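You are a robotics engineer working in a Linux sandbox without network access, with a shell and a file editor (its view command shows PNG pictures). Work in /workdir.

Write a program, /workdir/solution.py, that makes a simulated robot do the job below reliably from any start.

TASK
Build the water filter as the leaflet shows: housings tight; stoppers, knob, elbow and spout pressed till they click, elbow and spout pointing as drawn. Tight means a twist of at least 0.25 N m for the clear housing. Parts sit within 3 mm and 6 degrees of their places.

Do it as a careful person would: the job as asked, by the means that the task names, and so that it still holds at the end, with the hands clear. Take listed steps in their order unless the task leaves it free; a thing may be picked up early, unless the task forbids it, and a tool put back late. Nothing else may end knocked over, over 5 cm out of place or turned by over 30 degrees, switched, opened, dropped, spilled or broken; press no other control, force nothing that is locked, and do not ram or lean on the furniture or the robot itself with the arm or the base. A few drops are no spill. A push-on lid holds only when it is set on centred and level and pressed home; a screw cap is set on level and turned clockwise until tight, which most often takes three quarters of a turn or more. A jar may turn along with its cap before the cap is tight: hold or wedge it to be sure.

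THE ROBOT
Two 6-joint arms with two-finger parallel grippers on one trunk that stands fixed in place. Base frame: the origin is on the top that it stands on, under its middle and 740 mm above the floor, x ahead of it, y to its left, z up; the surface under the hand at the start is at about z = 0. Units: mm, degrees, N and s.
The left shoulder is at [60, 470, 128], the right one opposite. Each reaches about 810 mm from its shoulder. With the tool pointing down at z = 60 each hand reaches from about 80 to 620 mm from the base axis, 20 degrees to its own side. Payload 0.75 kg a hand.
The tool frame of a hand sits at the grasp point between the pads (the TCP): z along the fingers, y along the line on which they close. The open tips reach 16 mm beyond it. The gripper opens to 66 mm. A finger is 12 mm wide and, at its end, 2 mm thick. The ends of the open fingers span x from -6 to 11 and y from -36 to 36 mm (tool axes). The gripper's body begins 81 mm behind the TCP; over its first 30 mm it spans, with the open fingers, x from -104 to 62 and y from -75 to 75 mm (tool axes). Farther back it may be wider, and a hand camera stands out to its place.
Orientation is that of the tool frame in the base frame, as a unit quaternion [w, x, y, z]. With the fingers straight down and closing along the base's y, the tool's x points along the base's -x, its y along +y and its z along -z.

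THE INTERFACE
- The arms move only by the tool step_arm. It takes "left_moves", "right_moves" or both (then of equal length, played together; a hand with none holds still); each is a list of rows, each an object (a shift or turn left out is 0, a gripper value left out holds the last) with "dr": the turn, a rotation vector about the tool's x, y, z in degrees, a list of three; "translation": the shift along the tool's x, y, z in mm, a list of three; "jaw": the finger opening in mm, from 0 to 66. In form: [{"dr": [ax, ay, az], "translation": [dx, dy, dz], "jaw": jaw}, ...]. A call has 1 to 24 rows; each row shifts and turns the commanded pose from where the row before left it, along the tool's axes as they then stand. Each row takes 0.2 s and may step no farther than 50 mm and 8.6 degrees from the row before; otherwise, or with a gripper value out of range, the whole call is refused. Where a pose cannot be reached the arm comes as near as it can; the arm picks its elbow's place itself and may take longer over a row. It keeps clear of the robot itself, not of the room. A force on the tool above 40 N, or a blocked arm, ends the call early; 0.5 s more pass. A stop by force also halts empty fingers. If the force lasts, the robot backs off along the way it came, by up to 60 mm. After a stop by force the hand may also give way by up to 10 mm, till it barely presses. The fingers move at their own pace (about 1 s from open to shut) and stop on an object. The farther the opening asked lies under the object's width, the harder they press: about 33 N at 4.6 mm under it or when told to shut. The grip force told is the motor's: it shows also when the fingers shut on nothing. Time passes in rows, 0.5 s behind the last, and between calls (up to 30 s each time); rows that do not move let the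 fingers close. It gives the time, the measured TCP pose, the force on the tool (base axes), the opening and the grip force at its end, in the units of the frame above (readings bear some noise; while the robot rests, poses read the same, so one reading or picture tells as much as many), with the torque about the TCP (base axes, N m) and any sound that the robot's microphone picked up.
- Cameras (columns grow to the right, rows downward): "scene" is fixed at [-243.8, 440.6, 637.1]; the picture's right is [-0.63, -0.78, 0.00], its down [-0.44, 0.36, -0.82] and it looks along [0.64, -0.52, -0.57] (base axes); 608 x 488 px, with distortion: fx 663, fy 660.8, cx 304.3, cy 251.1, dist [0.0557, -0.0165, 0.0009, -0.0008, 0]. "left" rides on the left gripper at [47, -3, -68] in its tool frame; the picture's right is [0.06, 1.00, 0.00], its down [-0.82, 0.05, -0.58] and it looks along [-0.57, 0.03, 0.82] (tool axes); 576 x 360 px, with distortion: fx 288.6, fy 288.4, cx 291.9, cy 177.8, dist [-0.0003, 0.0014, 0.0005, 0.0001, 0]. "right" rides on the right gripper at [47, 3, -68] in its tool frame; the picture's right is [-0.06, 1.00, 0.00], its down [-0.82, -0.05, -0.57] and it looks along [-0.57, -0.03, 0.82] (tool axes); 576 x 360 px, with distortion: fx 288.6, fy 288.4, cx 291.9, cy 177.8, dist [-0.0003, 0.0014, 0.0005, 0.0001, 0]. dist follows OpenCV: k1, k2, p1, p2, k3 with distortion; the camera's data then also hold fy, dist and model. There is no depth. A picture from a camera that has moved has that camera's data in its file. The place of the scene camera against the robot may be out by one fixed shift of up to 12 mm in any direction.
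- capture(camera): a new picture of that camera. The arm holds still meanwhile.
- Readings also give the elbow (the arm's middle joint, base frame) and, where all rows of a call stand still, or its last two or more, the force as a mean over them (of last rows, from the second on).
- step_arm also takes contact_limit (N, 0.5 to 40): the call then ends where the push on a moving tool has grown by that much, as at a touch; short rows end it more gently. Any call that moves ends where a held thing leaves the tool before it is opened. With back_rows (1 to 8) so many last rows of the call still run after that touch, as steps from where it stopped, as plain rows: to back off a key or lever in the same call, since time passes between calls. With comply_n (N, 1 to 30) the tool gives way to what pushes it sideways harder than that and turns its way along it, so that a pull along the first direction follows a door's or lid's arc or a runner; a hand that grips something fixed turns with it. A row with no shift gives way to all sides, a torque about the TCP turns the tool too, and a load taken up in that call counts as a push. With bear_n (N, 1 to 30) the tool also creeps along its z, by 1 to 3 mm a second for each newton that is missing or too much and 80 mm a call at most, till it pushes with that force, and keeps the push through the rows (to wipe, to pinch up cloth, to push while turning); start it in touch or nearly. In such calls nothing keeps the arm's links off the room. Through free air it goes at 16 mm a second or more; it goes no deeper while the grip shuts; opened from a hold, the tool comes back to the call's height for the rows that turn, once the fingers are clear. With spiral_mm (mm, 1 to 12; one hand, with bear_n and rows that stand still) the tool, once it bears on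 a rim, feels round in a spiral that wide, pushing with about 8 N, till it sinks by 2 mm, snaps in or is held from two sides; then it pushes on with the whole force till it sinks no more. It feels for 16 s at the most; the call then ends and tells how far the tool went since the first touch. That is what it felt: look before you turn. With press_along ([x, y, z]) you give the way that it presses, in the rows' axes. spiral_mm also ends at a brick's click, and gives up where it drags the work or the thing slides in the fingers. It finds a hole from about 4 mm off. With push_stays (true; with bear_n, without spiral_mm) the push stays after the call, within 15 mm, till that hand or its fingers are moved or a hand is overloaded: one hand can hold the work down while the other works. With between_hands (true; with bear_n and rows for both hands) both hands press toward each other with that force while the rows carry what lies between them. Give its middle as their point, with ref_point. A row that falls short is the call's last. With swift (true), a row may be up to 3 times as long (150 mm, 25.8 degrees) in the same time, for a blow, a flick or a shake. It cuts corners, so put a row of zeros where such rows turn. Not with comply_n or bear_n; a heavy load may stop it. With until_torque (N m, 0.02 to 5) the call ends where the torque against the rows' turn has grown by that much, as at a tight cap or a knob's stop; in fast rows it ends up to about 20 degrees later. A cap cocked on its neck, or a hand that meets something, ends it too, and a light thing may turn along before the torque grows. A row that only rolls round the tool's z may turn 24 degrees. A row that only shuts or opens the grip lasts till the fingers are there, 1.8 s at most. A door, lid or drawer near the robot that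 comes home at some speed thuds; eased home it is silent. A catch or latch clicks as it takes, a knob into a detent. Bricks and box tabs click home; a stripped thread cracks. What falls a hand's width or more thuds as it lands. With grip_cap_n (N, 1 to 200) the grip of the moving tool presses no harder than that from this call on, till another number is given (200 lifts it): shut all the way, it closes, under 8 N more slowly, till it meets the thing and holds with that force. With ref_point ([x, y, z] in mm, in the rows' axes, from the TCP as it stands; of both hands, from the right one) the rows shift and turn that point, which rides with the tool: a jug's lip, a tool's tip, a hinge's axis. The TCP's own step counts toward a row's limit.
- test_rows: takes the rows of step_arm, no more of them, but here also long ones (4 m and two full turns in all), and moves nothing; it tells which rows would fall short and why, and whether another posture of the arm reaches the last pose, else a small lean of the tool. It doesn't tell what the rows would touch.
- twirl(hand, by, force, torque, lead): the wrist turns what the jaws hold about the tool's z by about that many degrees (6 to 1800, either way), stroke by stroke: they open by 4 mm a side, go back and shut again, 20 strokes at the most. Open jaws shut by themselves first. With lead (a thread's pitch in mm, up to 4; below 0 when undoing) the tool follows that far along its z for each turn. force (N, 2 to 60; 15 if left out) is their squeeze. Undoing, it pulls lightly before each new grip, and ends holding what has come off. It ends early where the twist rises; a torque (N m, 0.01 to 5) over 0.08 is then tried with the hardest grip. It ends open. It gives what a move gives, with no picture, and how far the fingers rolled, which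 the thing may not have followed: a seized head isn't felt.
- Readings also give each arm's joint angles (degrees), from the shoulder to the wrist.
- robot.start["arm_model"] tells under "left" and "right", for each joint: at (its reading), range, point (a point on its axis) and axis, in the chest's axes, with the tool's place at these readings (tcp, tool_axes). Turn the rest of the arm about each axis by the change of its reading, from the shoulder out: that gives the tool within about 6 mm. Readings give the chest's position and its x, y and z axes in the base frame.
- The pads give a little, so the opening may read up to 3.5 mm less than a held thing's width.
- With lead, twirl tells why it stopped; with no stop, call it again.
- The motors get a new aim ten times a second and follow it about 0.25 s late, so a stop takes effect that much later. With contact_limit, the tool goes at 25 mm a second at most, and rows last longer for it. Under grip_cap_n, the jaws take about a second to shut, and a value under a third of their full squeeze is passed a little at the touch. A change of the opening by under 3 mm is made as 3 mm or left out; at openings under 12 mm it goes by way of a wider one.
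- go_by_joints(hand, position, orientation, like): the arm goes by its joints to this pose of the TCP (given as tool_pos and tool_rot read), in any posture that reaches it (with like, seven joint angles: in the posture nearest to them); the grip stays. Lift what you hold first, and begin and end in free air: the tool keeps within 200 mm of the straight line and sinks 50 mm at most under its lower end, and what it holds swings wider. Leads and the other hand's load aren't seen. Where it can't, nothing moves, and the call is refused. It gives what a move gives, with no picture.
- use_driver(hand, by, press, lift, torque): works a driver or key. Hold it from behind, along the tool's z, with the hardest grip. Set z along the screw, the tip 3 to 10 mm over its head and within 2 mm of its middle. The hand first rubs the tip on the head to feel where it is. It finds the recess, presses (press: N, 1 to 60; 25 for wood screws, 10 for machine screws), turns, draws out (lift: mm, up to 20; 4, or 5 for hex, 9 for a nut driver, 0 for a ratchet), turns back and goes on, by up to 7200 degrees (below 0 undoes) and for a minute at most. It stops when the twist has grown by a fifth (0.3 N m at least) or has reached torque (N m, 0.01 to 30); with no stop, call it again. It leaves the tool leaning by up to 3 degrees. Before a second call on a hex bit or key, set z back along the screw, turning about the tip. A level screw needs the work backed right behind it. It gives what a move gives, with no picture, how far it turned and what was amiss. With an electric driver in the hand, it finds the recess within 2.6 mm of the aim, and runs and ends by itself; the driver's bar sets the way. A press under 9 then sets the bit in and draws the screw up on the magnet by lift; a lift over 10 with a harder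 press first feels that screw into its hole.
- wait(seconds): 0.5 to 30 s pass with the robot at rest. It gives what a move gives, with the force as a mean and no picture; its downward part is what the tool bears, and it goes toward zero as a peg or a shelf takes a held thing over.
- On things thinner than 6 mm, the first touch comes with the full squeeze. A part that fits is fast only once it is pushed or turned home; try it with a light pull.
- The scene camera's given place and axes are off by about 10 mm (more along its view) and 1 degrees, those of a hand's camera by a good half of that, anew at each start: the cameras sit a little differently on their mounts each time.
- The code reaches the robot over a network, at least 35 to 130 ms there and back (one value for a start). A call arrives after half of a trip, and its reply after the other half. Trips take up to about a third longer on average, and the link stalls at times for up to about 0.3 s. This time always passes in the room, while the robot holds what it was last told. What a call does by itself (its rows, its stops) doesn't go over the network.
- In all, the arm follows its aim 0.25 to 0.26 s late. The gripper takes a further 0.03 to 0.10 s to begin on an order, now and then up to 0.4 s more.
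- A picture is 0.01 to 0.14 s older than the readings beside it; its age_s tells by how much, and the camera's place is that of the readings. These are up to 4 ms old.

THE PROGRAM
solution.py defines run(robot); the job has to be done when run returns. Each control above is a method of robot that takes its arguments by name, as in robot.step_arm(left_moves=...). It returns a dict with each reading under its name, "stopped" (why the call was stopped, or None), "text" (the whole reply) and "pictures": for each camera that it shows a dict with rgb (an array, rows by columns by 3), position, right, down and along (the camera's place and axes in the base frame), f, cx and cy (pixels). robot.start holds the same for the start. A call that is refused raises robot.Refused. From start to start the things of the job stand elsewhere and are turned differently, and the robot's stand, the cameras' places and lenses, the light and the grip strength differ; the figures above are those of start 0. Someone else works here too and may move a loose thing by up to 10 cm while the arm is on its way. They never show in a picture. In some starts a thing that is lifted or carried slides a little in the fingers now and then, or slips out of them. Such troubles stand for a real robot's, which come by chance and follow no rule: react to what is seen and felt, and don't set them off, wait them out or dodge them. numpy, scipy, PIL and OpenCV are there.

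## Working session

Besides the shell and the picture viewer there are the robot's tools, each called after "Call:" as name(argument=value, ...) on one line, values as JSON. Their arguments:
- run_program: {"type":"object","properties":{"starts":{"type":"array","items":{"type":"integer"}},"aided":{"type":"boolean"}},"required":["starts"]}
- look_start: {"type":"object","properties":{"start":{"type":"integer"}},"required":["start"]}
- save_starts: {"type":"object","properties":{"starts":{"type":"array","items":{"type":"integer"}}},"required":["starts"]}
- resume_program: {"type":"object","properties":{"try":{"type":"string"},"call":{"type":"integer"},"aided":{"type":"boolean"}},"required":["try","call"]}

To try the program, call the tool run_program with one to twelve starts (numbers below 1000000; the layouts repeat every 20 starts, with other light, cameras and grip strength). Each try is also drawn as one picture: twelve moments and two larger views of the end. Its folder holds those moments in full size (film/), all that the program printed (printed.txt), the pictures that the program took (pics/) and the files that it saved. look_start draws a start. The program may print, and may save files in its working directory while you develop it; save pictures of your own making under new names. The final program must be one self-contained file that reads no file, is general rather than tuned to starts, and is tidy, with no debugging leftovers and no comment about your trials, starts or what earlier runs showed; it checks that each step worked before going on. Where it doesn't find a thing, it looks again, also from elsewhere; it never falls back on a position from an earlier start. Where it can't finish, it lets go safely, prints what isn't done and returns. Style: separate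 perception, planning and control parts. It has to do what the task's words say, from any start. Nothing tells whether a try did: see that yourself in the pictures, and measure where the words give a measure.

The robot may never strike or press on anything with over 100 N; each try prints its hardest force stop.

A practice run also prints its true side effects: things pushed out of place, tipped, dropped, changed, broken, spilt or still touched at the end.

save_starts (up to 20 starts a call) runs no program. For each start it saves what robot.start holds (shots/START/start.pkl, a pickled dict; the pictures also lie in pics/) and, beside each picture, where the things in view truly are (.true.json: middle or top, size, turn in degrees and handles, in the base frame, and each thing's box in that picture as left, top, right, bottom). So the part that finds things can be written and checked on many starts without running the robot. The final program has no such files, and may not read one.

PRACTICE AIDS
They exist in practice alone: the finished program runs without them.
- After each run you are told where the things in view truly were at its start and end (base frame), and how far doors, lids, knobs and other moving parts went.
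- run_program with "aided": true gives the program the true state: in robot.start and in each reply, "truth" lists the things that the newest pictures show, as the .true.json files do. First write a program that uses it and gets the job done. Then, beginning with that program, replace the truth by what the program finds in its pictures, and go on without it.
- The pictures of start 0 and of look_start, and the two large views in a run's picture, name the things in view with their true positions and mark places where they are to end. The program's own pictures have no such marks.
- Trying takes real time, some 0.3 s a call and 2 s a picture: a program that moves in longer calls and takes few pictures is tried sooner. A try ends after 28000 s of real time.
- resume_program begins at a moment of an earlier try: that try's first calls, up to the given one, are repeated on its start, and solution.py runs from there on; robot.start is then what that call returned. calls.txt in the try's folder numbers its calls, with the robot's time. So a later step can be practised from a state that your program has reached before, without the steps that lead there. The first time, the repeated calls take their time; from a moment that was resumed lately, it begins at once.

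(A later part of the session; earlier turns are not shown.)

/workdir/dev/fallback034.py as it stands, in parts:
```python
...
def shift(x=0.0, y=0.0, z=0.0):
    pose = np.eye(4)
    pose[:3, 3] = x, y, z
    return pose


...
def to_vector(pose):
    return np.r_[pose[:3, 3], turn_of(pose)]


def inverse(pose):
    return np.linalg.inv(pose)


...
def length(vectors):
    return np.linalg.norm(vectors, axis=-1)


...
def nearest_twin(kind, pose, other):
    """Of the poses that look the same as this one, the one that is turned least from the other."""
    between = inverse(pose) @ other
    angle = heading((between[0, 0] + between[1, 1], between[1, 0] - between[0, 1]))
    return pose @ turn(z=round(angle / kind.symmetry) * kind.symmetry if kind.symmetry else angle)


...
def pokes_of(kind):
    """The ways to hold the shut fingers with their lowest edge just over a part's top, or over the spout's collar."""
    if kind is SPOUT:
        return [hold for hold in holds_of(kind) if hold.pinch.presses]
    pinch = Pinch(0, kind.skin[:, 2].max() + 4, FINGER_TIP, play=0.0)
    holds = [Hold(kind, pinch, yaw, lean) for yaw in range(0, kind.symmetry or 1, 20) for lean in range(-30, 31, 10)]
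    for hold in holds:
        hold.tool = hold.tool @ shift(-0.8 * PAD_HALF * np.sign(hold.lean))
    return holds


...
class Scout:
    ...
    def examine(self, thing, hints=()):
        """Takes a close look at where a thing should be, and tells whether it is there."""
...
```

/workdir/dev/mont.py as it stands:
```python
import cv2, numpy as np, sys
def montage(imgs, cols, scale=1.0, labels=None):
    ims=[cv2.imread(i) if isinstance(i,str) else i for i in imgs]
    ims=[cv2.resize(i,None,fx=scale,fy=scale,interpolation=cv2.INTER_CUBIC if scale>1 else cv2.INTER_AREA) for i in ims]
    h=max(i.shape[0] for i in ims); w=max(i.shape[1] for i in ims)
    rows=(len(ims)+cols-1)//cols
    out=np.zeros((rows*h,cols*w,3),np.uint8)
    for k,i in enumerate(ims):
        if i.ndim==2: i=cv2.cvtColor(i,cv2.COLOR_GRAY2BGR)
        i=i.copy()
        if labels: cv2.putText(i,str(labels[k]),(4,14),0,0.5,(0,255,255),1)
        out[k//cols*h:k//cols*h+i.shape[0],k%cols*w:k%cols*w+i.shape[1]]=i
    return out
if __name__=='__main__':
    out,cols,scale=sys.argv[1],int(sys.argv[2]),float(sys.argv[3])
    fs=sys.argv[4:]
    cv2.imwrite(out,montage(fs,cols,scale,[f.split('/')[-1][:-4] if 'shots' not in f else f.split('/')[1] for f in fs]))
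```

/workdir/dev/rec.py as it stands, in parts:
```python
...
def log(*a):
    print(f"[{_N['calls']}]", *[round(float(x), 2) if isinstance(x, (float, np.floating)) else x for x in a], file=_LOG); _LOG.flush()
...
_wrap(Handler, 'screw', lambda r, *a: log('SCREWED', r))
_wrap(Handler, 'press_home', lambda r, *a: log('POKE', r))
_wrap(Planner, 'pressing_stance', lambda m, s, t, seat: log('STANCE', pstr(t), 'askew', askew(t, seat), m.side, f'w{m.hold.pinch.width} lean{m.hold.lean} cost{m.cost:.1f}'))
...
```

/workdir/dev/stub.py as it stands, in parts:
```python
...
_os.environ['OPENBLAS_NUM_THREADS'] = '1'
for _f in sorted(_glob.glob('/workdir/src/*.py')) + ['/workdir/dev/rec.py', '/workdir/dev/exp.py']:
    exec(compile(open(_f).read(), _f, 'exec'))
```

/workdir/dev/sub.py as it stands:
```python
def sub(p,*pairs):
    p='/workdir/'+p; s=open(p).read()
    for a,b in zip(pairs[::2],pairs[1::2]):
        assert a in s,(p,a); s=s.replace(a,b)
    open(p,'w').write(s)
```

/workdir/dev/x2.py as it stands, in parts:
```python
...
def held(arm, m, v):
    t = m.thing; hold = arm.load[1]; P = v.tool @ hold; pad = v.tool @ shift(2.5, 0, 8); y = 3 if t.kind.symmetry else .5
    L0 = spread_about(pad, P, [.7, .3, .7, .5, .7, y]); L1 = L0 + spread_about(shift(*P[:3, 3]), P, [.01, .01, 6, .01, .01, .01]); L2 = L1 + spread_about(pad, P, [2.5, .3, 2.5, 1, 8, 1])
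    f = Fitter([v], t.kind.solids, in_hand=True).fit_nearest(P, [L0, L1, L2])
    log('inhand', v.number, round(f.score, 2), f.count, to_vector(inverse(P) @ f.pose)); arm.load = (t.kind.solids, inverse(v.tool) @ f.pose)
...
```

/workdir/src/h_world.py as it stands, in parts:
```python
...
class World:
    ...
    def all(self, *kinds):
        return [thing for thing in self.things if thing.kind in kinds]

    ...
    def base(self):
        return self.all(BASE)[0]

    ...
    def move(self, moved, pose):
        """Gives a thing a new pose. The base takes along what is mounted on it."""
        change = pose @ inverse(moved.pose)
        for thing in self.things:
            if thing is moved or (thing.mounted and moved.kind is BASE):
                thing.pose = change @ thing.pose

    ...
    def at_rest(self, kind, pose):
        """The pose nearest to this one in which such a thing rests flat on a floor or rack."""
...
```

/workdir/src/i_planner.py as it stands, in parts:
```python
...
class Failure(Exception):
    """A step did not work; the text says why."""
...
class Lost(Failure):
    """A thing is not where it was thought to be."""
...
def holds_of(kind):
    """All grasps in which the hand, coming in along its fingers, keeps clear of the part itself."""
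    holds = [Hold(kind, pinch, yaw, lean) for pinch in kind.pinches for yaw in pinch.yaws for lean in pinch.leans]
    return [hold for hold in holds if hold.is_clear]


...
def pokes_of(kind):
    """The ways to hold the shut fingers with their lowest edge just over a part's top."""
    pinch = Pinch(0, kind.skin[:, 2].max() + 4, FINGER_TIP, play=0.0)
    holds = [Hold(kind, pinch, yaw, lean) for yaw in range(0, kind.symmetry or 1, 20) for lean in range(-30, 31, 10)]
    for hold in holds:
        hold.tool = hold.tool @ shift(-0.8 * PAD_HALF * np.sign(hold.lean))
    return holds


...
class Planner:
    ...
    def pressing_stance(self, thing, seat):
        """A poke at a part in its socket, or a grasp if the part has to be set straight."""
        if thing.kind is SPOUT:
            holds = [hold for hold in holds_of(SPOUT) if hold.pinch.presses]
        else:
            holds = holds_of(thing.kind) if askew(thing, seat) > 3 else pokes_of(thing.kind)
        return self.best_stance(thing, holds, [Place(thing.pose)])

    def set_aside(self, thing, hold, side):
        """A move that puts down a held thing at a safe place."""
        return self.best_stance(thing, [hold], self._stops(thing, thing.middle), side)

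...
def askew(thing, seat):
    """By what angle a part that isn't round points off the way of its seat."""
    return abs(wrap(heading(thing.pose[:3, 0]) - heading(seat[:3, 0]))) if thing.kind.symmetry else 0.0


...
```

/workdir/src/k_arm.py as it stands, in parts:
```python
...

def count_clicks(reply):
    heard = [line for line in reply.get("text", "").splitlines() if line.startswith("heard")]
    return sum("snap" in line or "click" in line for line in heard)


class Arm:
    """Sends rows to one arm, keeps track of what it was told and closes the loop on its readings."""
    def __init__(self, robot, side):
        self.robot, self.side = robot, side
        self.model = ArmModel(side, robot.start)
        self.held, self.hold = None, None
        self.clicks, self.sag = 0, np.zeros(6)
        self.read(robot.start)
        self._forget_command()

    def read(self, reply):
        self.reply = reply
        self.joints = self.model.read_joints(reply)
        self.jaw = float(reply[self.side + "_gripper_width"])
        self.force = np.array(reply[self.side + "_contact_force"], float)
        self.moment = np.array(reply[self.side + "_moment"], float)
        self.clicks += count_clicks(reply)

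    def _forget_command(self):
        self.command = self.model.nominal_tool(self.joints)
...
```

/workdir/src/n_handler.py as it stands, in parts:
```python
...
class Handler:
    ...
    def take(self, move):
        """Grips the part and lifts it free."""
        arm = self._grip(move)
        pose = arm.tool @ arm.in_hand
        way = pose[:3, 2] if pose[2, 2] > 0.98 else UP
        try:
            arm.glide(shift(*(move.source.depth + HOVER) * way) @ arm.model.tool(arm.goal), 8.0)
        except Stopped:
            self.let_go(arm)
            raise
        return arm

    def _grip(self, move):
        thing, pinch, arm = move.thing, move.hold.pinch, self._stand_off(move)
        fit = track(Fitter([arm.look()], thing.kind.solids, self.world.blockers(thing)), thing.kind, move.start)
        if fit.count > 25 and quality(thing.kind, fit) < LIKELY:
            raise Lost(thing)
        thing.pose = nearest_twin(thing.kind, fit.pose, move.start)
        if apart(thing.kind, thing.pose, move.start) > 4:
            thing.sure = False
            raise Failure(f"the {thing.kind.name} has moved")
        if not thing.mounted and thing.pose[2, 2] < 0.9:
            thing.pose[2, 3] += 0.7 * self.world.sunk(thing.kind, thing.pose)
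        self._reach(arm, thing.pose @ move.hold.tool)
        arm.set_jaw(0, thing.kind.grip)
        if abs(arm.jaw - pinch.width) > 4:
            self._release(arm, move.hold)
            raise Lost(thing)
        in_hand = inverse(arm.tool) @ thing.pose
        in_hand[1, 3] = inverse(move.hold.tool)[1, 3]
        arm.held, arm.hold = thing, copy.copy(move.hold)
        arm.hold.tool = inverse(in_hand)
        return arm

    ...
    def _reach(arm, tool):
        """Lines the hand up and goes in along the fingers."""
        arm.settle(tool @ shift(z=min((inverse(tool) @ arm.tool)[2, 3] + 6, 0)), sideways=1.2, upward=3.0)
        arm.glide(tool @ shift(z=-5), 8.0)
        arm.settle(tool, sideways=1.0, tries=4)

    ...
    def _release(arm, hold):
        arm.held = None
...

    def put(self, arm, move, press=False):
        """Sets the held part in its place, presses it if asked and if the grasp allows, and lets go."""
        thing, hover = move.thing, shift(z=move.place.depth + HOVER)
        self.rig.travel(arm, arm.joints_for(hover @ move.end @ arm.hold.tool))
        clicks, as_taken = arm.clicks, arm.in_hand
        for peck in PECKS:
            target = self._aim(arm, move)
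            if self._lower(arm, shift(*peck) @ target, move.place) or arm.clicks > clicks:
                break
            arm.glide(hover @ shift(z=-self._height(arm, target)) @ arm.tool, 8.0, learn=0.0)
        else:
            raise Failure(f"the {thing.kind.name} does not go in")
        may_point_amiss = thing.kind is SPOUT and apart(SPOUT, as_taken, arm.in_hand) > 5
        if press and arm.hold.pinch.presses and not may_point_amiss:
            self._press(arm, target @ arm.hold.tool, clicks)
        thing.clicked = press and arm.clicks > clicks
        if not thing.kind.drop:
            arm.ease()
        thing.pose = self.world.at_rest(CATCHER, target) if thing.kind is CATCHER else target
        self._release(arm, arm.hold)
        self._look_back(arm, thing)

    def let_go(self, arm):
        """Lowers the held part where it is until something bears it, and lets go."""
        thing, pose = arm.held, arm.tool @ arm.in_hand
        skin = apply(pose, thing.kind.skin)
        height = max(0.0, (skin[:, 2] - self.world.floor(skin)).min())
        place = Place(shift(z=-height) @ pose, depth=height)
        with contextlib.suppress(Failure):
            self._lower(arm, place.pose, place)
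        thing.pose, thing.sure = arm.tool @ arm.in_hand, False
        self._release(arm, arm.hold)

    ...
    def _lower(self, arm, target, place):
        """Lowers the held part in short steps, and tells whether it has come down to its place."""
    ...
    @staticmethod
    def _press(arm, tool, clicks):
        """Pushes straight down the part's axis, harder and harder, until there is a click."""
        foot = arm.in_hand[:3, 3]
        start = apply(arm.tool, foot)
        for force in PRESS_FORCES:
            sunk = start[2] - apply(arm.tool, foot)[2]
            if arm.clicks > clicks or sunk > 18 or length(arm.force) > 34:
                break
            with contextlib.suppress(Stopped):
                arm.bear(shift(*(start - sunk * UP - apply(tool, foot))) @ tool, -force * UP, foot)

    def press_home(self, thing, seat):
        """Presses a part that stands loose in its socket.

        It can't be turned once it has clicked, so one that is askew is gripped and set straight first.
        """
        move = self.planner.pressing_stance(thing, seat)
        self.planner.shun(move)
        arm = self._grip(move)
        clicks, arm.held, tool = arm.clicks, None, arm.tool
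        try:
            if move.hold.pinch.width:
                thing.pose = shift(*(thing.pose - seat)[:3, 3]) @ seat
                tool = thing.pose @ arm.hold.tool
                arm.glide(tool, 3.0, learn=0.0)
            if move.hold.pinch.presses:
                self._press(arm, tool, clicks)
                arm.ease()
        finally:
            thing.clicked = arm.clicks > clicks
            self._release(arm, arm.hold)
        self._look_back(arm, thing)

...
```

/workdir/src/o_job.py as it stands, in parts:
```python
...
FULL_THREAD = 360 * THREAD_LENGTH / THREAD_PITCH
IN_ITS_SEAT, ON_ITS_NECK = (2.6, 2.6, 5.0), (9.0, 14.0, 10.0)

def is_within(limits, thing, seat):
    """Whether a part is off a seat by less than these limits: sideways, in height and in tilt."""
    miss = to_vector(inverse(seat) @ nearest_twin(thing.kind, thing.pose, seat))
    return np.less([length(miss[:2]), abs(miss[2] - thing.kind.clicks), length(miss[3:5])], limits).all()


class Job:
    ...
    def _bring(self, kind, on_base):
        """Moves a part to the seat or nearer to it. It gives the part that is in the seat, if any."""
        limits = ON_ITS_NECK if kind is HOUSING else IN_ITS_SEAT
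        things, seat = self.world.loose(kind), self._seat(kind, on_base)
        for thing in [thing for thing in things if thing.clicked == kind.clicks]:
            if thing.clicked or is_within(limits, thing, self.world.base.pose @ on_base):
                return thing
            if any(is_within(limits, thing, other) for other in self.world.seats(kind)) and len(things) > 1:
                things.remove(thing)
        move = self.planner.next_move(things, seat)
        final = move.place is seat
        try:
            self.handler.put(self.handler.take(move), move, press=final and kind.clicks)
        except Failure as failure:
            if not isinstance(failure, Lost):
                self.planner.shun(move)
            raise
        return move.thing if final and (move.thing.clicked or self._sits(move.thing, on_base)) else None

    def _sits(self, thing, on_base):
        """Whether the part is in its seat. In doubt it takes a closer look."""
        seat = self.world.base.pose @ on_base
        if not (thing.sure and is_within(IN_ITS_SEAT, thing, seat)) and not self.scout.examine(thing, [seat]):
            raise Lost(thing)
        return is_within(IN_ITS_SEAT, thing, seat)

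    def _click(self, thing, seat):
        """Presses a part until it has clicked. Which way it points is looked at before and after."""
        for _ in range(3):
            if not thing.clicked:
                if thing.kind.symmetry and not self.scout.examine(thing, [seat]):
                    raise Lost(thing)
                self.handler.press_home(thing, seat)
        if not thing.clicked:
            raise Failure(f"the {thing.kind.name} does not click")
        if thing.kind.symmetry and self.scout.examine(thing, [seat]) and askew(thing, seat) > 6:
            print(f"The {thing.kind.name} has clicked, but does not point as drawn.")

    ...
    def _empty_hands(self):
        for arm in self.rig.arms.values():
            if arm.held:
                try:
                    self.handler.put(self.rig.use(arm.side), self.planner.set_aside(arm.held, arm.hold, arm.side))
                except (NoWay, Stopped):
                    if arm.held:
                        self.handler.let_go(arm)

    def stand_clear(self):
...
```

```bash
cd /workdir && python3 - <<'E'
exec(open('/workdir/dev/sub.py').read())
sub('src/k_arm.py','''def count_clicks(reply):
    heard = [line for line in reply.get("text", "").splitlines() if line.startswith("heard")]
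    return sum("snap" in line or "click" in line for line in heard)


''','','''        self.held, self.hold = None, None
        self.clicks, self.sag = 0, np.zeros(6)
''','''        self.work, self.held, self.hold = None, None, None
        self.sag = np.zeros(6)
''','''        self.clicks += count_clicks(reply)

    def _forget_command''','''        self._listen(reply)

    def _listen(self, reply):
        """A click at any moment tells that the part that this arm works on has gone home."""
        heard = " ".join(line for line in reply.get("text", "").splitlines() if line.startswith("heard"))
        if self.work and self.work.kind.clicks and ("snap" in heard or "click" in heard):
            self.work.clicked = True

    def _forget_command''','''        self.clicks += count_clicks(reply)
        return View''','''        self._listen(reply)
        return View''')
sub('src/n_handler.py','''        arm = self._grip(move)
        pose = arm.tool @ arm.in_hand
        way =''','''        arm = self._grip(move)
        if move.thing.clicked:
            self._release(arm, arm.hold)
            raise Failure(f"the {move.thing.kind.name} is fast already")
        pose = arm.tool @ arm.in_hand
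        way =''','''        self._reach(arm, thing.pose @ move.hold.tool)
''','''        arm.work = thing
        self._reach(arm, thing.pose @ move.hold.tool)
''','''        clicks, as_taken = arm.clicks, arm.in_hand
''','''        as_taken = arm.in_hand
''','''move.place) or arm.clicks > clicks:''','''move.place) or thing.clicked:''','''            self._press(arm, target @ arm.hold.tool, clicks)
        thing.clicked = press and arm.clicks > clicks
''','''            self._press(arm, target @ arm.hold.tool)
''','''    def _press(arm, tool, clicks):''','''    def _press(arm, tool):''','''            if arm.clicks > clicks or sunk''','''            if arm.work.clicked or sunk''',
'''        clicks, arm.held, tool = arm.clicks, None, arm.tool
''','''        arm.held, tool = None, arm.tool
''','''            if move.hold.pinch.width:
''','''            if move.hold.pinch.width and not thing.clicked:
''','''self._press(arm, tool, clicks)''','''self._press(arm, tool)''','''            thing.clicked = arm.clicks > clicks
''','','''        with contextlib.suppress(Failure):
            self._lower(arm, place.pose, place)
''','''        if not thing.clicked:
            with contextlib.suppress(Failure):
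                self._lower(arm, place.pose, place)
''')
sub('src/i_planner.py','''    """The ways to hold the shut fingers with their lowest edge just over a part's top."""
''','''    """The ways to hold the shut fingers with their lowest edge just over a part's top, or over the spout's collar."""
    if kind is SPOUT:
        holds = [copy.copy(hold) for hold in holds_of(SPOUT) if hold.pinch.presses]
        for hold in holds:
            hold.tool = shift(z=3) @ hold.tool
        return holds
''','''        if thing.kind is SPOUT:
            holds = [hold for hold in holds_of(SPOUT) if hold.pinch.presses]
        else:
            holds = holds_of(thing.kind) if askew(thing, seat) > 3 else pokes_of(thing.kind)
''','''        holds = holds_of(ELBOW) if thing.kind is ELBOW and askew(thing, seat) > 3 else pokes_of(thing.kind)
''')
sub('src/o_job.py','''    """Whether a part is off a seat by less than these limits: sideways, in height and in tilt."""
    miss = to_vector(inverse(seat) @ nearest_twin(thing.kind, thing.pose, seat))
    return np.less([length(miss[:2]), abs(miss[2] - thing.kind.clicks), length(miss[3:5])], limits).all()
''','''    """Whether a part is off a seat by less than these limits: sideways, upward, in tilt and in yaw."""
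    miss = to_vector(inverse(seat) @ nearest_twin(thing.kind, thing.pose, seat))
    height = miss[2] - thing.kind.clicks
    return np.less([length(miss[:2]), max(height, -height / 2), length(miss[3:5]), abs(miss[5])], limits).all()
''','''IN_ITS_SEAT, ON_ITS_NECK = (2.6, 2.6, 5.0), (9.0, 14.0, 10.0)''','''IN_ITS_SEAT, IN_ITS_SOCKET, ON_ITS_NECK = (2.6, 2.6, 5, 6), (3.5, 2.6, 7, 20), (9, 14, 10, 180)''',
'''        limits = ON_ITS_NECK if kind is HOUSING else IN_ITS_SEAT
''','''        limits = ON_ITS_NECK if kind is HOUSING else IN_ITS_SOCKET if kind.clicks else IN_ITS_SEAT
''','''        for thing in [thing for thing in things if thing.clicked == kind.clicks]:''','''        for thing in list(things):''',
'''        seat = self.world.base.pose @ on_base
        if not (thing.sure and is_within(IN_ITS_SEAT, thing, seat)) and not self.scout.examine(thing, [seat]):
            raise Lost(thing)
        return is_within(IN_ITS_SEAT, thing, seat)
''','''        seat, limits = self.world.base.pose @ on_base, IN_ITS_SOCKET if thing.kind.clicks else IN_ITS_SEAT
        if not (thing.sure and is_within(limits, thing, seat)) and not self.scout.examine(thing, [seat]):
            raise Lost(thing)
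        return is_within(limits, thing, seat)
''','''            if arm.held:
                try:
                    self.handler.put(self.rig.use(arm.side), self.planner.set_aside(arm.held, arm.hold, arm.side))
                except (NoWay, Stopped):
                    if arm.held:
                        self.handler.let_go(arm)
''','''            if arm.held and not arm.held.clicked:
                with contextlib.suppress(NoWay, Stopped):
                    self.handler.put(self.rig.use(arm.side), self.planner.set_aside(arm.held, arm.hold, arm.side))
            if arm.held:
                self.handler.let_go(arm)
''')
sub('src/h_world.py','''        """Gives a thing a new pose. The base takes along what is mounted on it."""
        change = pose @ inverse(moved.pose)
''','''        """Gives a thing a new pose. Trays and base stay level, and the base takes along what is mounted on it."""
        change = (pose if moved.kind.pinches else self.at_rest(moved.kind, pose)) @ inverse(moved.pose)
''')
sub('dev/rec.py',"log('POKE', r)","log('POKE', a[1].clicked)")
E
grep -n "clicks" src/*.py | grep -v c_parts; sed -n '/def _advance/,/def _tighten/p' src/o_job.py
```

```text
src/k_arm.py:42:        if self.work and self.work.kind.clicks and ("snap" in heard or "click" in heard):
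src/n_handler.py:172:        if abs(self._height(arm, target) - kind.clicks) > 2.5:
src/n_handler.py:174:        return abs(self._height(arm, target) - kind.clicks) < (3 if place.sockets else 6)
src/o_job.py:16:    height = miss[2] - thing.kind.clicks
src/o_job.py:76:            elif kind.clicks:
src/o_job.py:85:        limits = ON_ITS_NECK if kind is HOUSING else IN_ITS_SOCKET if kind.clicks else IN_ITS_SEAT
src/o_job.py:95:            self.handler.put(self.handler.take(move), move, press=final and kind.clicks)
src/o_job.py:104:        seat, limits = self.world.base.pose @ on_base, IN_ITS_SOCKET if thing.kind.clicks else IN_ITS_SEAT
    def _advance(self, kind, on_base):
        """Makes one move, and tells whether the seat is filled after it."""
        for thing in self.world.loose(BASE, kind):
            if not thing.sure and not self.scout.examine(thing):
                raise Lost(thing)
        for tray in self.world.all(RACKS[kind][0]) if kind in RACKS else []:
            if not tray.sure:
                self.scout.examine(tray)
        thing = self._bring(kind, on_base)
        if thing is None:
            return False
        thing.mounted = True
        try:
            if kind is HOUSING:
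                self._tighten(thing, on_base)
            elif kind.clicks:
                self._click(thing, self.world.base.pose @ on_base)
        except Failure:
            thing.mounted = thing.sure = self.world.base.sure = False
            raise
        return True

    def _bring(self, kind, on_base):
        """Moves a part to the seat or nearer to it. It gives the part that is in the seat, if any."""
        limits = ON_ITS_NECK if kind is HOUSING else IN_ITS_SOCKET if kind.clicks else IN_ITS_SEAT
        things, seat = self.world.loose(kind), self._seat(kind, on_base)
        for thing in list(things):
            if thing.clicked or is_within(limits, thing, self.world.base.pose @ on_base):
                return thing
            if any(is_within(limits, thing, other) for other in self.world.seats(kind)) and len(things) > 1:
                things.remove(thing)
        move = self.planner.next_move(things, seat)
        final = move.place is seat
        try:
            self.handler.put(self.handler.take(move), move, press=final and kind.clicks)
        except Failure as failure:
            if not isinstance(failure, Lost):
                self.planner.shun(move)
            raise
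        return move.thing if final and (move.thing.clicked or self._sits(move.thing, on_base)) else None

    def _sits(self, thing, on_base):
        """Whether the part is in its seat. In doubt it takes a closer look."""
        seat, limits = self.world.base.pose @ on_base, IN_ITS_SOCKET if thing.kind.clicks else IN_ITS_SEAT
        if not (thing.sure and is_within(limits, thing, seat)) and not self.scout.examine(thing, [seat]):
            raise Lost(thing)
        return is_within(limits, thing, seat)

    def _click(self, thing, seat):
        """Presses a part until it has clicked. Which way it points is looked at before and after."""
        for _ in range(3):
            if not thing.clicked:
                if thing.kind.symmetry and not self.scout.examine(thing, [seat]):
                    raise Lost(thing)
                self.handler.press_home(thing, seat)
        if not thing.clicked:
            raise Failure(f"the {thing.kind.name} does not click")
        if thing.kind.symmetry and self.scout.examine(thing, [seat]) and askew(thing, seat) > 6:
            print(f"The {thing.kind.name} has clicked, but does not point as drawn.")

    def _tighten(self, thing, on_base):
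```

```bash
cd /workdir && python3 -c "exec(open('/workdir/dev/env.py').read()); print('ok')" && wc -l src/*.py && cat dev/exp.py && cat dev/stub.py && ls runs | tail -12
```

```text
ok
    99 src/a_geometry.py
   202 src/b_shapes.py
   152 src/c_parts.py
   100 src/d_kinematics.py
   290 src/e_vision.py
   100 src/f_calibration.py
   179 src/g_finder.py
   160 src/h_world.py
   360 src/i_planner.py
   160 src/k_arm.py
    55 src/l_rig.py
   181 src/m_scout.py
   295 src/n_handler.py
   170 src/o_job.py
  2503 total
_build = Job.build
def _late(job):
    W = job.world
    for kind, seat in job.open_steps[3]: W.add(kind, W.base.pose @ seat @ shift(z=-9)).mounted = True
    del job.open_steps[:4]; del job.open_steps[0][:2]
    _build(job); job.scout.examine(W.base)
Job.build = _late
_put = Handler.put; _RNG = np.random.default_rng()
def _askew_put(self, arm, move, press=False):
    if press:
        a = _RNG.choice([-9, 0, 9]); move.end = move.end @ turn(z=a); log('ASKEW', a)
    return _put(self, arm, move, False)
Handler.put = _askew_put
import glob as _glob, os as _os
_os.environ['OPENBLAS_NUM_THREADS'] = '1'
for _f in sorted(_glob.glob('/workdir/src/*.py')) + ['/workdir/dev/rec.py', '/workdir/dev/exp.py']:
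    exec(compile(open(_f).read(), _f, 'exec'))
034_start40
034_start43
034_start46
034_start48
035_start25
035_start26
036_start20
036_start21
036_start23
036_start28
036_start29
036_start37
```

```bash
cd /workdir && cat src/o_job.py
```

```text
# =============================================================================
# The job: the leaflet's steps in their order, each checked before the next.
# =============================================================================

SETBACKS = 6
MOST_MOVES = 14
FULL_THREAD = 360 * THREAD_LENGTH / THREAD_PITCH
IN_ITS_SEAT, IN_ITS_SOCKET, ON_ITS_NECK = (2.6, 2.6, 5, 6), (3.5, 2.6, 7, 20), (9, 14, 10, 180)


def is_within(limits, thing, seat):
    """Whether a part is off a seat by less than these limits: sideways, upward, in tilt and in yaw."""
    miss = to_vector(inverse(seat) @ nearest_twin(thing.kind, thing.pose, seat))
    height = miss[2] - thing.kind.clicks
    return np.less([length(miss[:2]), max(height, -height / 2), length(miss[3:5]), abs(miss[5])], limits).all()


class Job:
    def __init__(self, robot):
        self.rig = Rig(robot)
        self.world = self.rig.world
        self.planner = Planner(self.world, self.rig.models)
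        self.handler, self.scout = Handler(self.rig, self.planner), Scout(self.rig)
        self.open_steps = [list(step) for step in STEPS]

    def build(self):
        for step in self.open_steps:
            passes = len(step) + 1
            while step:
                try:
                    self._mount(*step[0])
                    del step[0]
                except Failure as failure:
                    passes -= 1
                    if not passes:
                        raise GiveUp(str(failure)) from failure
                    step.append(step.pop(0))

    def _seat(self, kind, on_base):
        pose = self.world.base.pose @ on_base
        under = [thing for thing in self.world.all(*CARTRIDGES)
                 if kind is STOPPER and length((thing.pose - pose)[:2, 3]) < 10]
        return Place(pose @ kind.slant, [self.world.base] + under)

    def _mount(self, kind, on_base):
        """Brings a part of this kind to its seat and makes it fast, getting over setbacks on the way."""
        setbacks = 0
        for _ in range(MOST_MOVES):
            try:
                if self._advance(kind, on_base):
                    return
            except Failure as failure:
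                self._recover(failure)
                setbacks += 3 if isinstance(failure, NoWay) else 1
                if setbacks >= SETBACKS:
                    raise
        raise Failure(f"the {kind.name} does not get to its seat")

    def _advance(self, kind, on_base):
        """Makes one move, and tells whether the seat is filled after it."""
        for thing in self.world.loose(BASE, kind):
            if not thing.sure and not self.scout.examine(thing):
                raise Lost(thing)
        for tray in self.world.all(RACKS[kind][0]) if kind in RACKS else []:
            if not tray.sure:
                self.scout.examine(tray)
        thing = self._bring(kind, on_base)
        if thing is None:
            return False
        thing.mounted = True
        try:
            if kind is HOUSING:
                self._tighten(thing, on_base)
            elif kind.clicks:
                self._click(thing, self.world.base.pose @ on_base)
        except Failure:
            thing.mounted = thing.sure = self.world.base.sure = False
            raise
        return True

    def _bring(self, kind, on_base):
        """Moves a part to the seat or nearer to it. It gives the part that is in the seat, if any."""
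        limits = ON_ITS_NECK if kind is HOUSING else IN_ITS_SOCKET if kind.clicks else IN_ITS_SEAT
        things, seat = self.world.loose(kind), self._seat(kind, on_base)
        for thing in list(things):
            if thing.clicked or is_within(limits, thing, self.world.base.pose @ on_base):
                return thing
            if any(is_within(limits, thing, other) for other in self.world.seats(kind)) and len(things) > 1:
                things.remove(thing)
        move = self.planner.next_move(things, seat)
        final = move.place is seat
        try:
            self.handler.put(self.handler.take(move), move, press=final and kind.clicks)
        except Failure as failure:
            if not isinstance(failure, Lost):
                self.planner.shun(move)
            raise
        return move.thing if final and (move.thing.clicked or self._sits(move.thing, on_base)) else None

    def _sits(self, thing, on_base):
        """Whether the part is in its seat. In doubt it takes a closer look."""
        seat, limits = self.world.base.pose @ on_base, IN_ITS_SOCKET if thing.kind.clicks else IN_ITS_SEAT
        if not (thing.sure and is_within(limits, thing, seat)) and not self.scout.examine(thing, [seat]):
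            raise Lost(thing)
        return is_within(limits, thing, seat)

    def _click(self, thing, seat):
        """Presses a part until it has clicked. Which way it points is looked at before and after."""
        for _ in range(3):
            if not thing.clicked:
                if thing.kind.symmetry and not self.scout.examine(thing, [seat]):
                    raise Lost(thing)
                self.handler.press_home(thing, seat)
        if not thing.clicked:
            raise Failure(f"the {thing.kind.name} does not click")
        if thing.kind.symmetry and self.scout.examine(thing, [seat]) and askew(thing, seat) > 6:
            print(f"The {thing.kind.name} has clicked, but does not point as drawn.")

    def _tighten(self, thing, on_base):
        """Screws a housing down. One that binds too soon or never is unscrewed, to be set on anew."""
        turned = self.handler.screw(thing, self._seat(HOUSING, on_base), 1.6 * FULL_THREAD)
        if turned is not None:
            thing.sure = turned > 0.85 * FULL_THREAD
            if not thing.sure and not self.scout.examine(self.world.base):
                raise Lost(self.world.base)
            if self._sits(thing, shift(z=-THREAD_LENGTH) @ on_base):
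                return
        self.handler.screw(thing, self._seat(HOUSING, on_base), -(turned or FULL_THREAD) - 90)
        raise Failure("the housing does not run down its thread")

    def _recover(self, failure):
        """Finds what is lost and empties the hands. The trays are loose and may have been pushed."""
        for tray in self.world.all(*TRAYS):
            tray.sure = False
        for _ in range(4):
            try:
                if isinstance(failure, Lost):
                    failure.thing.sure = False
                    self.scout.search(failure.thing)
                return self._empty_hands()
            except Failure as another:
                failure = another
        raise GiveUp(str(failure))

    def _empty_hands(self):
        for arm in self.rig.arms.values():
            if arm.held and not arm.held.clicked:
                with contextlib.suppress(NoWay, Stopped):
                    self.handler.put(self.rig.use(arm.side), self.planner.set_aside(arm.held, arm.hold, arm.side))
            if arm.held:
                self.handler.let_go(arm)

    def stand_clear(self):
        for arm in 2 * list(self.rig.arms.values()):
            with contextlib.suppress(Failure):
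                self._empty_hands()
                self.rig.park(arm)


def run(robot):
    job = Job(robot)
    try:
        Survey(job.rig).run()
        job.build()
    except (GiveUp, Failure, robot.Refused) as reason:
        left = ", ".join(kind.name for step in job.open_steps for kind, _ in step)
        print(f"Stopped: {reason}. Not mounted: {left}.")
    job.stand_clear()
```

```bash
cd /workdir && cat src/n_handler.py
```

```text
# =============================================================================
# Control, part three: taking, setting, pressing and screwing.
# =============================================================================

PRESS_FORCES = (12, 17, 22, 26, 30, 33, 36, 38, 38, 38)
PECKS = [(0, 0), (0, 0), (2.5, 0), (-2.5, 0), (0, 2.5), (0, -2.5)]
RUN_DOWN_GRIP, TIGHTENING_GRIP = 13.0, 26.0
STIFF, TIGHT = 0.22, 0.38
TWIST_PER_DEGREE = 0.15


class Handler:
    """Does the planned moves. It looks and feels at each stage, and raises a Failure where one has not worked."""

    def __init__(self, rig, planner):
        self.rig, self.world, self.planner = rig, rig.world, planner

    def take(self, move):
        """Grips the part and lifts it free."""
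        arm = self._grip(move)
        if move.thing.clicked:
            self._release(arm, arm.hold)
            raise Failure(f"the {move.thing.kind.name} is fast already")
        pose = arm.tool @ arm.in_hand
        way = pose[:3, 2] if pose[2, 2] > 0.98 else UP
        try:
            arm.glide(shift(*(move.source.depth + HOVER) * way) @ arm.model.tool(arm.goal), 8.0)
        except Stopped:
            self.let_go(arm)
            raise
        return arm

    def _grip(self, move):
        thing, pinch, arm = move.thing, move.hold.pinch, self._stand_off(move)
        fit = track(Fitter([arm.look()], thing.kind.solids, self.world.blockers(thing)), thing.kind, move.start)
        if fit.count > 25 and quality(thing.kind, fit) < LIKELY:
            raise Lost(thing)
        thing.pose = nearest_twin(thing.kind, fit.pose, move.start)
        if apart(thing.kind, thing.pose, move.start) > 4:
            thing.sure = False
            raise Failure(f"the {thing.kind.name} has moved")
        if not thing.mounted and thing.pose[2, 2] < 0.9:
            thing.pose[2, 3] += 0.7 * self.world.sunk(thing.kind, thing.pose)
        arm.work = thing
        self._reach(arm, thing.pose @ move.hold.tool)
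        arm.set_jaw(0, thing.kind.grip)
        if abs(arm.jaw - pinch.width) > 4:
            self._release(arm, move.hold)
            raise Lost(thing)
        in_hand = inverse(arm.tool) @ thing.pose
        in_hand[1, 3] = inverse(move.hold.tool)[1, 3]
        arm.held, arm.hold = thing, copy.copy(move.hold)
        arm.hold.tool = inverse(in_hand)
        return arm

    def _stand_off(self, move):
        arm = self.rig.use(move.side)
        self.rig.approach(arm, move.start @ move.hold.tool @ shift(z=-move.hold.retreat), move.hold.pinch.opening)
        return arm

    @staticmethod
    def _reach(arm, tool):
        """Lines the hand up and goes in along the fingers."""
        arm.settle(tool @ shift(z=min((inverse(tool) @ arm.tool)[2, 3] + 6, 0)), sideways=1.2, upward=3.0)
        arm.glide(tool @ shift(z=-5), 8.0)
        arm.settle(tool, sideways=1.0, tries=4)

    @staticmethod
    def _release(arm, hold):
        arm.held = None
        arm.set_jaw(hold.pinch.opening)
        arm.glide(arm.tool @ shift(z=-hold.retreat), 10.0)

    def put(self, arm, move, press=False):
        """Sets the held part in its place, presses it if asked and if the grasp allows, and lets go."""
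        thing, hover = move.thing, shift(z=move.place.depth + HOVER)
        self.rig.travel(arm, arm.joints_for(hover @ move.end @ arm.hold.tool))
        as_taken = arm.in_hand
        for peck in PECKS:
            target = self._aim(arm, move)
            if self._lower(arm, shift(*peck) @ target, move.place) or thing.clicked:
                break
            arm.glide(hover @ shift(z=-self._height(arm, target)) @ arm.tool, 8.0, learn=0.0)
        else:
            raise Failure(f"the {thing.kind.name} does not go in")
        may_point_amiss = thing.kind is SPOUT and apart(SPOUT, as_taken, arm.in_hand) > 5
        if press and arm.hold.pinch.presses and not may_point_amiss:
            self._press(arm, target @ arm.hold.tool)
        if not thing.kind.drop:
            arm.ease()
        thing.pose = self.world.at_rest(CATCHER, target) if thing.kind is CATCHER else target
        self._release(arm, arm.hold)
        self._look_back(arm, thing)

    def let_go(self, arm):
        """Lowers the held part where it is until something bears it, and lets go."""
        thing, pose = arm.held, arm.tool @ arm.in_hand
        skin = apply(pose, thing.kind.skin)
        height = max(0.0, (skin[:, 2] - self.world.floor(skin)).min())
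        place = Place(shift(z=-height) @ pose, depth=height)
        if not thing.clicked:
            with contextlib.suppress(Failure):
                self._lower(arm, place.pose, place)
        thing.pose, thing.sure = arm.tool @ arm.in_hand, False
        self._release(arm, arm.hold)

    def _look_back(self, arm, thing):
        fit = track(Fitter([arm.look()], thing.kind.solids, self.world.blockers(thing)), thing.kind, thing.pose)
        thing.sure = quality(thing.kind, fit) > FOUND and apart(thing.kind, fit.pose, thing.pose) < 2.5
        if thing.sure:
            thing.pose = fit.pose

    def _aim(self, arm, move):
        """Looks at the held part and its socket, and gives the pose that the part is to reach."""
        view = self._regard(arm)
        target = self._find_seat(view, move.place.sockets, move.end, move.thing)
        tools = (shift(z=move.thing.kind.drop + 2) @ target @ arm.hold.tool)[None]
        joints = arm.joints_for(np.vstack([tools, tools @ shift(z=-arm.hold.retreat)]))
        if arm_gaps(self.world, arm.model, joints, hand_balls(arm.jaw), move.thing, False).min() < -3:
            raise NoWay(f"the {move.thing.kind.name} has shifted too far in the fingers")
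        return target

    @staticmethod
    def _regard(arm):
        view = arm.look()
        fit = track_in_hand(view)
        if quality(arm.held.kind, fit) > LIKELY:
            arm.hold.tool = inverse(nearest_twin(arm.held.kind, fit.pose, view.tool @ arm.in_hand)) @ view.tool
        return view

    def _find_seat(self, view, sockets, seat, held=None):
        """The pose of a seat as this view shows it. It keeps track of the base, which can slide."""
        change = np.eye(4)
        for socket in sockets:
            guess, solids = change @ socket.pose, socket.kind.solids
            if socket.kind in TRAYS:
                solids = [solid for solid in solids if solid not in TRAY_SOLIDS]
            fit = track_socket(Fitter([view], solids, self.world.blockers(socket, held)), guess, seat)
            if quality(socket.kind, fit) > FOUND:
                change = fit.pose @ inverse(socket.pose)
            elif socket.kind is BASE and fit.count > 80 and quality(BASE, fit) < LIKELY:
                raise Lost(socket)
            if socket.kind is BASE:
                slid = self.world.at_rest(BASE, change @ socket.pose) @ inverse(socket.pose)
                self.world.move(socket, slid @ socket.pose)
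                seat[:], change = slid @ seat, change @ inverse(slid)
        return change @ seat

    @staticmethod
    def _height(arm, target):
        return (arm.tool @ arm.in_hand)[2, 3] - target[2, 3]

    def _lower(self, arm, target, place):
        """Lowers the held part in short steps, and tells whether it has come down to its place."""
        kind, tool, foot = arm.held.kind, target @ arm.hold.tool, arm.in_hand[:3, 3]
        height = max(place.depth, kind.drop) + 6
        if self._height(arm, target) < height:
            arm.glide(shift(z=height + 4 - self._height(arm, target)) @ arm.tool, 8.0)
        arm.settle(shift(z=height) @ tool, foot, upward=2.5)
        while height > kind.drop and self._height(arm, target) < height + 5:
            height = max(kind.drop, height - (15 if 24 < height < place.depth - 16 else 4))
            arm.glide(shift(z=height) @ tool, 8.0, learn=0.3 * (height > min(place.depth - 2, 20)))
        if kind.drop:
            return self._height(arm, target) < kind.drop + 7
        for force in [4.0] + [7.0] * 6:
            height = self._height(arm, target)
            arm.bear(shift(z=height) @ tool, -force * UP, foot)
            if force > 4 and not -3 < self._height(arm, target) < height - 1.2:
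                break
        if abs(self._height(arm, target) - kind.clicks) > 2.5:
            self._regard(arm)
        return abs(self._height(arm, target) - kind.clicks) < (3 if place.sockets else 6)

    @staticmethod
    def _press(arm, tool):
        """Pushes straight down the part's axis, harder and harder, until there is a click."""
        foot = arm.in_hand[:3, 3]
        start = apply(arm.tool, foot)
        for force in PRESS_FORCES:
            sunk = start[2] - apply(arm.tool, foot)[2]
            if arm.work.clicked or sunk > 18 or length(arm.force) > 34:
                break
            with contextlib.suppress(Stopped):
                arm.bear(shift(*(start - sunk * UP - apply(tool, foot))) @ tool, -force * UP, foot)

    def press_home(self, thing, seat):
        """Presses a part that stands loose in its socket.

        It can't be turned once it has clicked, so one that is askew is gripped and set straight first.
        """
        move = self.planner.pressing_stance(thing, seat)
        self.planner.shun(move)
        arm = self._grip(move)
        arm.held, tool = None, arm.tool
        try:
            if move.hold.pinch.width and not thing.clicked:
                thing.pose = shift(*(thing.pose - seat)[:3, 3]) @ seat
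                tool = thing.pose @ arm.hold.tool
                arm.glide(tool, 3.0, learn=0.0)
            if move.hold.pinch.presses:
                self._press(arm, tool)
                arm.ease()
        finally:
            self._release(arm, arm.hold)
        self._look_back(arm, thing)

    def screw(self, thing, seat, angle):
        """Turns a housing clockwise by up to this angle, or back. It gives the angle where it got tight, if it did."""
        side, hold, first, stroke = self.planner.screw_stroke(thing)
        arm, first = self.rig.use(side), turn(z=first - stroke * (angle < 0))
        self.rig.approach(arm, shift(*thing.pose[:3, 3]) @ first @ hold.tool @ shift(z=-hold.retreat),
                          hold.pinch.opening)
        foot = shift(*self._find_seat(arm.look(), seat.sockets, seat.pose.copy())[:2, 3], thing.pose[2, 3])
        screwing = Screwing(arm, hold, foot @ first, np.sign(angle), stroke)
        try:
            self._reach(arm, screwing.tool_at(0.0))
            while True:
                arm.set_jaw(0, RUN_DOWN_GRIP if angle > 0 else TIGHTENING_GRIP)
                if abs(arm.jaw - hold.pinch.width) > 4:
                    raise Lost(thing)
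                screwing.make_stroke()
                if screwing.tight or screwing.turned >= abs(angle):
                    return screwing.turned if screwing.tight else None
                screwing.turn_back()
        finally:
            thing.pose = screwing.pose_at(screwing.yaw)
            self._release(arm, hold)


class Screwing:
    """The strokes of one hand on a housing. Yaw counts within a stroke; both it and turned grow in either sense.

    The base is loose and turns along at a twist not far above the wanted one. So the housing is run down
    with a grip that slips first, and the last of the twist is wound up in small steps.
    """

    def __init__(self, arm, hold, start, sense, stroke):
        self.arm, self.hold, self.start, self.sense, self.stroke = arm, hold, start, sense, stroke
        self.earlier, self.yaw, self.tight = 0.0, 0.0, False
        self.free_twists = [0.1]

    @property
    def turned(self):
        return self.earlier + self.yaw

    @property
    def twist(self):
        """The twist beyond what is read while the housing runs freely."""
        return self.arm.moment[2] - np.median(self.free_twists)

    def pose_at(self, yaw):
        sunk = min(self.sense * (self.earlier + yaw) * THREAD_PITCH / 360, THREAD_LENGTH)
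        return shift(z=-sunk) @ self.start @ turn(z=-self.sense * yaw)

    def tool_at(self, yaw):
        return self.pose_at(yaw) @ self.hold.tool

    def make_stroke(self):
        while self.yaw < self.stroke - 1 and not self.tight:
            try:
                self._turn_to(min(self.yaw + 84, self.stroke), **({"until_torque": STIFF} if self.sense > 0 else {}))
                stiff = self.twist > 0.7 * STIFF
                self.free_twists.append(min(self.arm.moment[2], STIFF))
            except Stiff:
                self.yaw -= turn_of(self.arm.tool @ inverse(self.tool_at(self.yaw)))[2]
                stiff = True
            if stiff:
                self._wind_up()

    def turn_back(self):
        self.arm.set_jaw(self.hold.pinch.opening + 3)
        poses = [self.pose_at(self.yaw) @ turn(z=self.sense * back) for back in np.linspace(0, self.yaw, 16)[1:]]
        self.arm.follow(self.arm.joints_for(poses @ self.hold.tool))
        self.earlier, self.yaw = self.turned, 0.0
        self.arm.settle(self.tool_at(0.0), sideways=0.8, upward=3.0)

    def _turn_to(self, yaw, **options):
        way = np.linspace(self.yaw, yaw, 1 + int(np.ceil((yaw - self.yaw) / 7.1)))[1:]
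        tools = shift(z=-self.sense) @ np.array([self.tool_at(step) for step in way])
        self.arm.follow(self.arm.joints_for(tools), 12.0, learn=0.0, **options)
        self.yaw = yaw

    def _wind_up(self):
        """The housing is tight once the twist is there, or stays near that while the base or the fingers slip."""
        self.arm.set_jaw(0, TIGHTENING_GRIP)
        twists = [0.0]
        while self.yaw < self.stroke + 2 and len(twists) < (8 if twists[-1] < STIFF / 2 else 14):
            self._turn_to(self.yaw + np.clip((1.1 * TIGHT - self.twist) / TWIST_PER_DEGREE, 1.0, 3.0))
            twists.append(self.twist)
            self.tight = twists[-1] > TIGHT or min(twists[-4:]) > 0.75 * TIGHT
            if self.tight:
                return
        self.arm.set_jaw(0, RUN_DOWN_GRIP)
```

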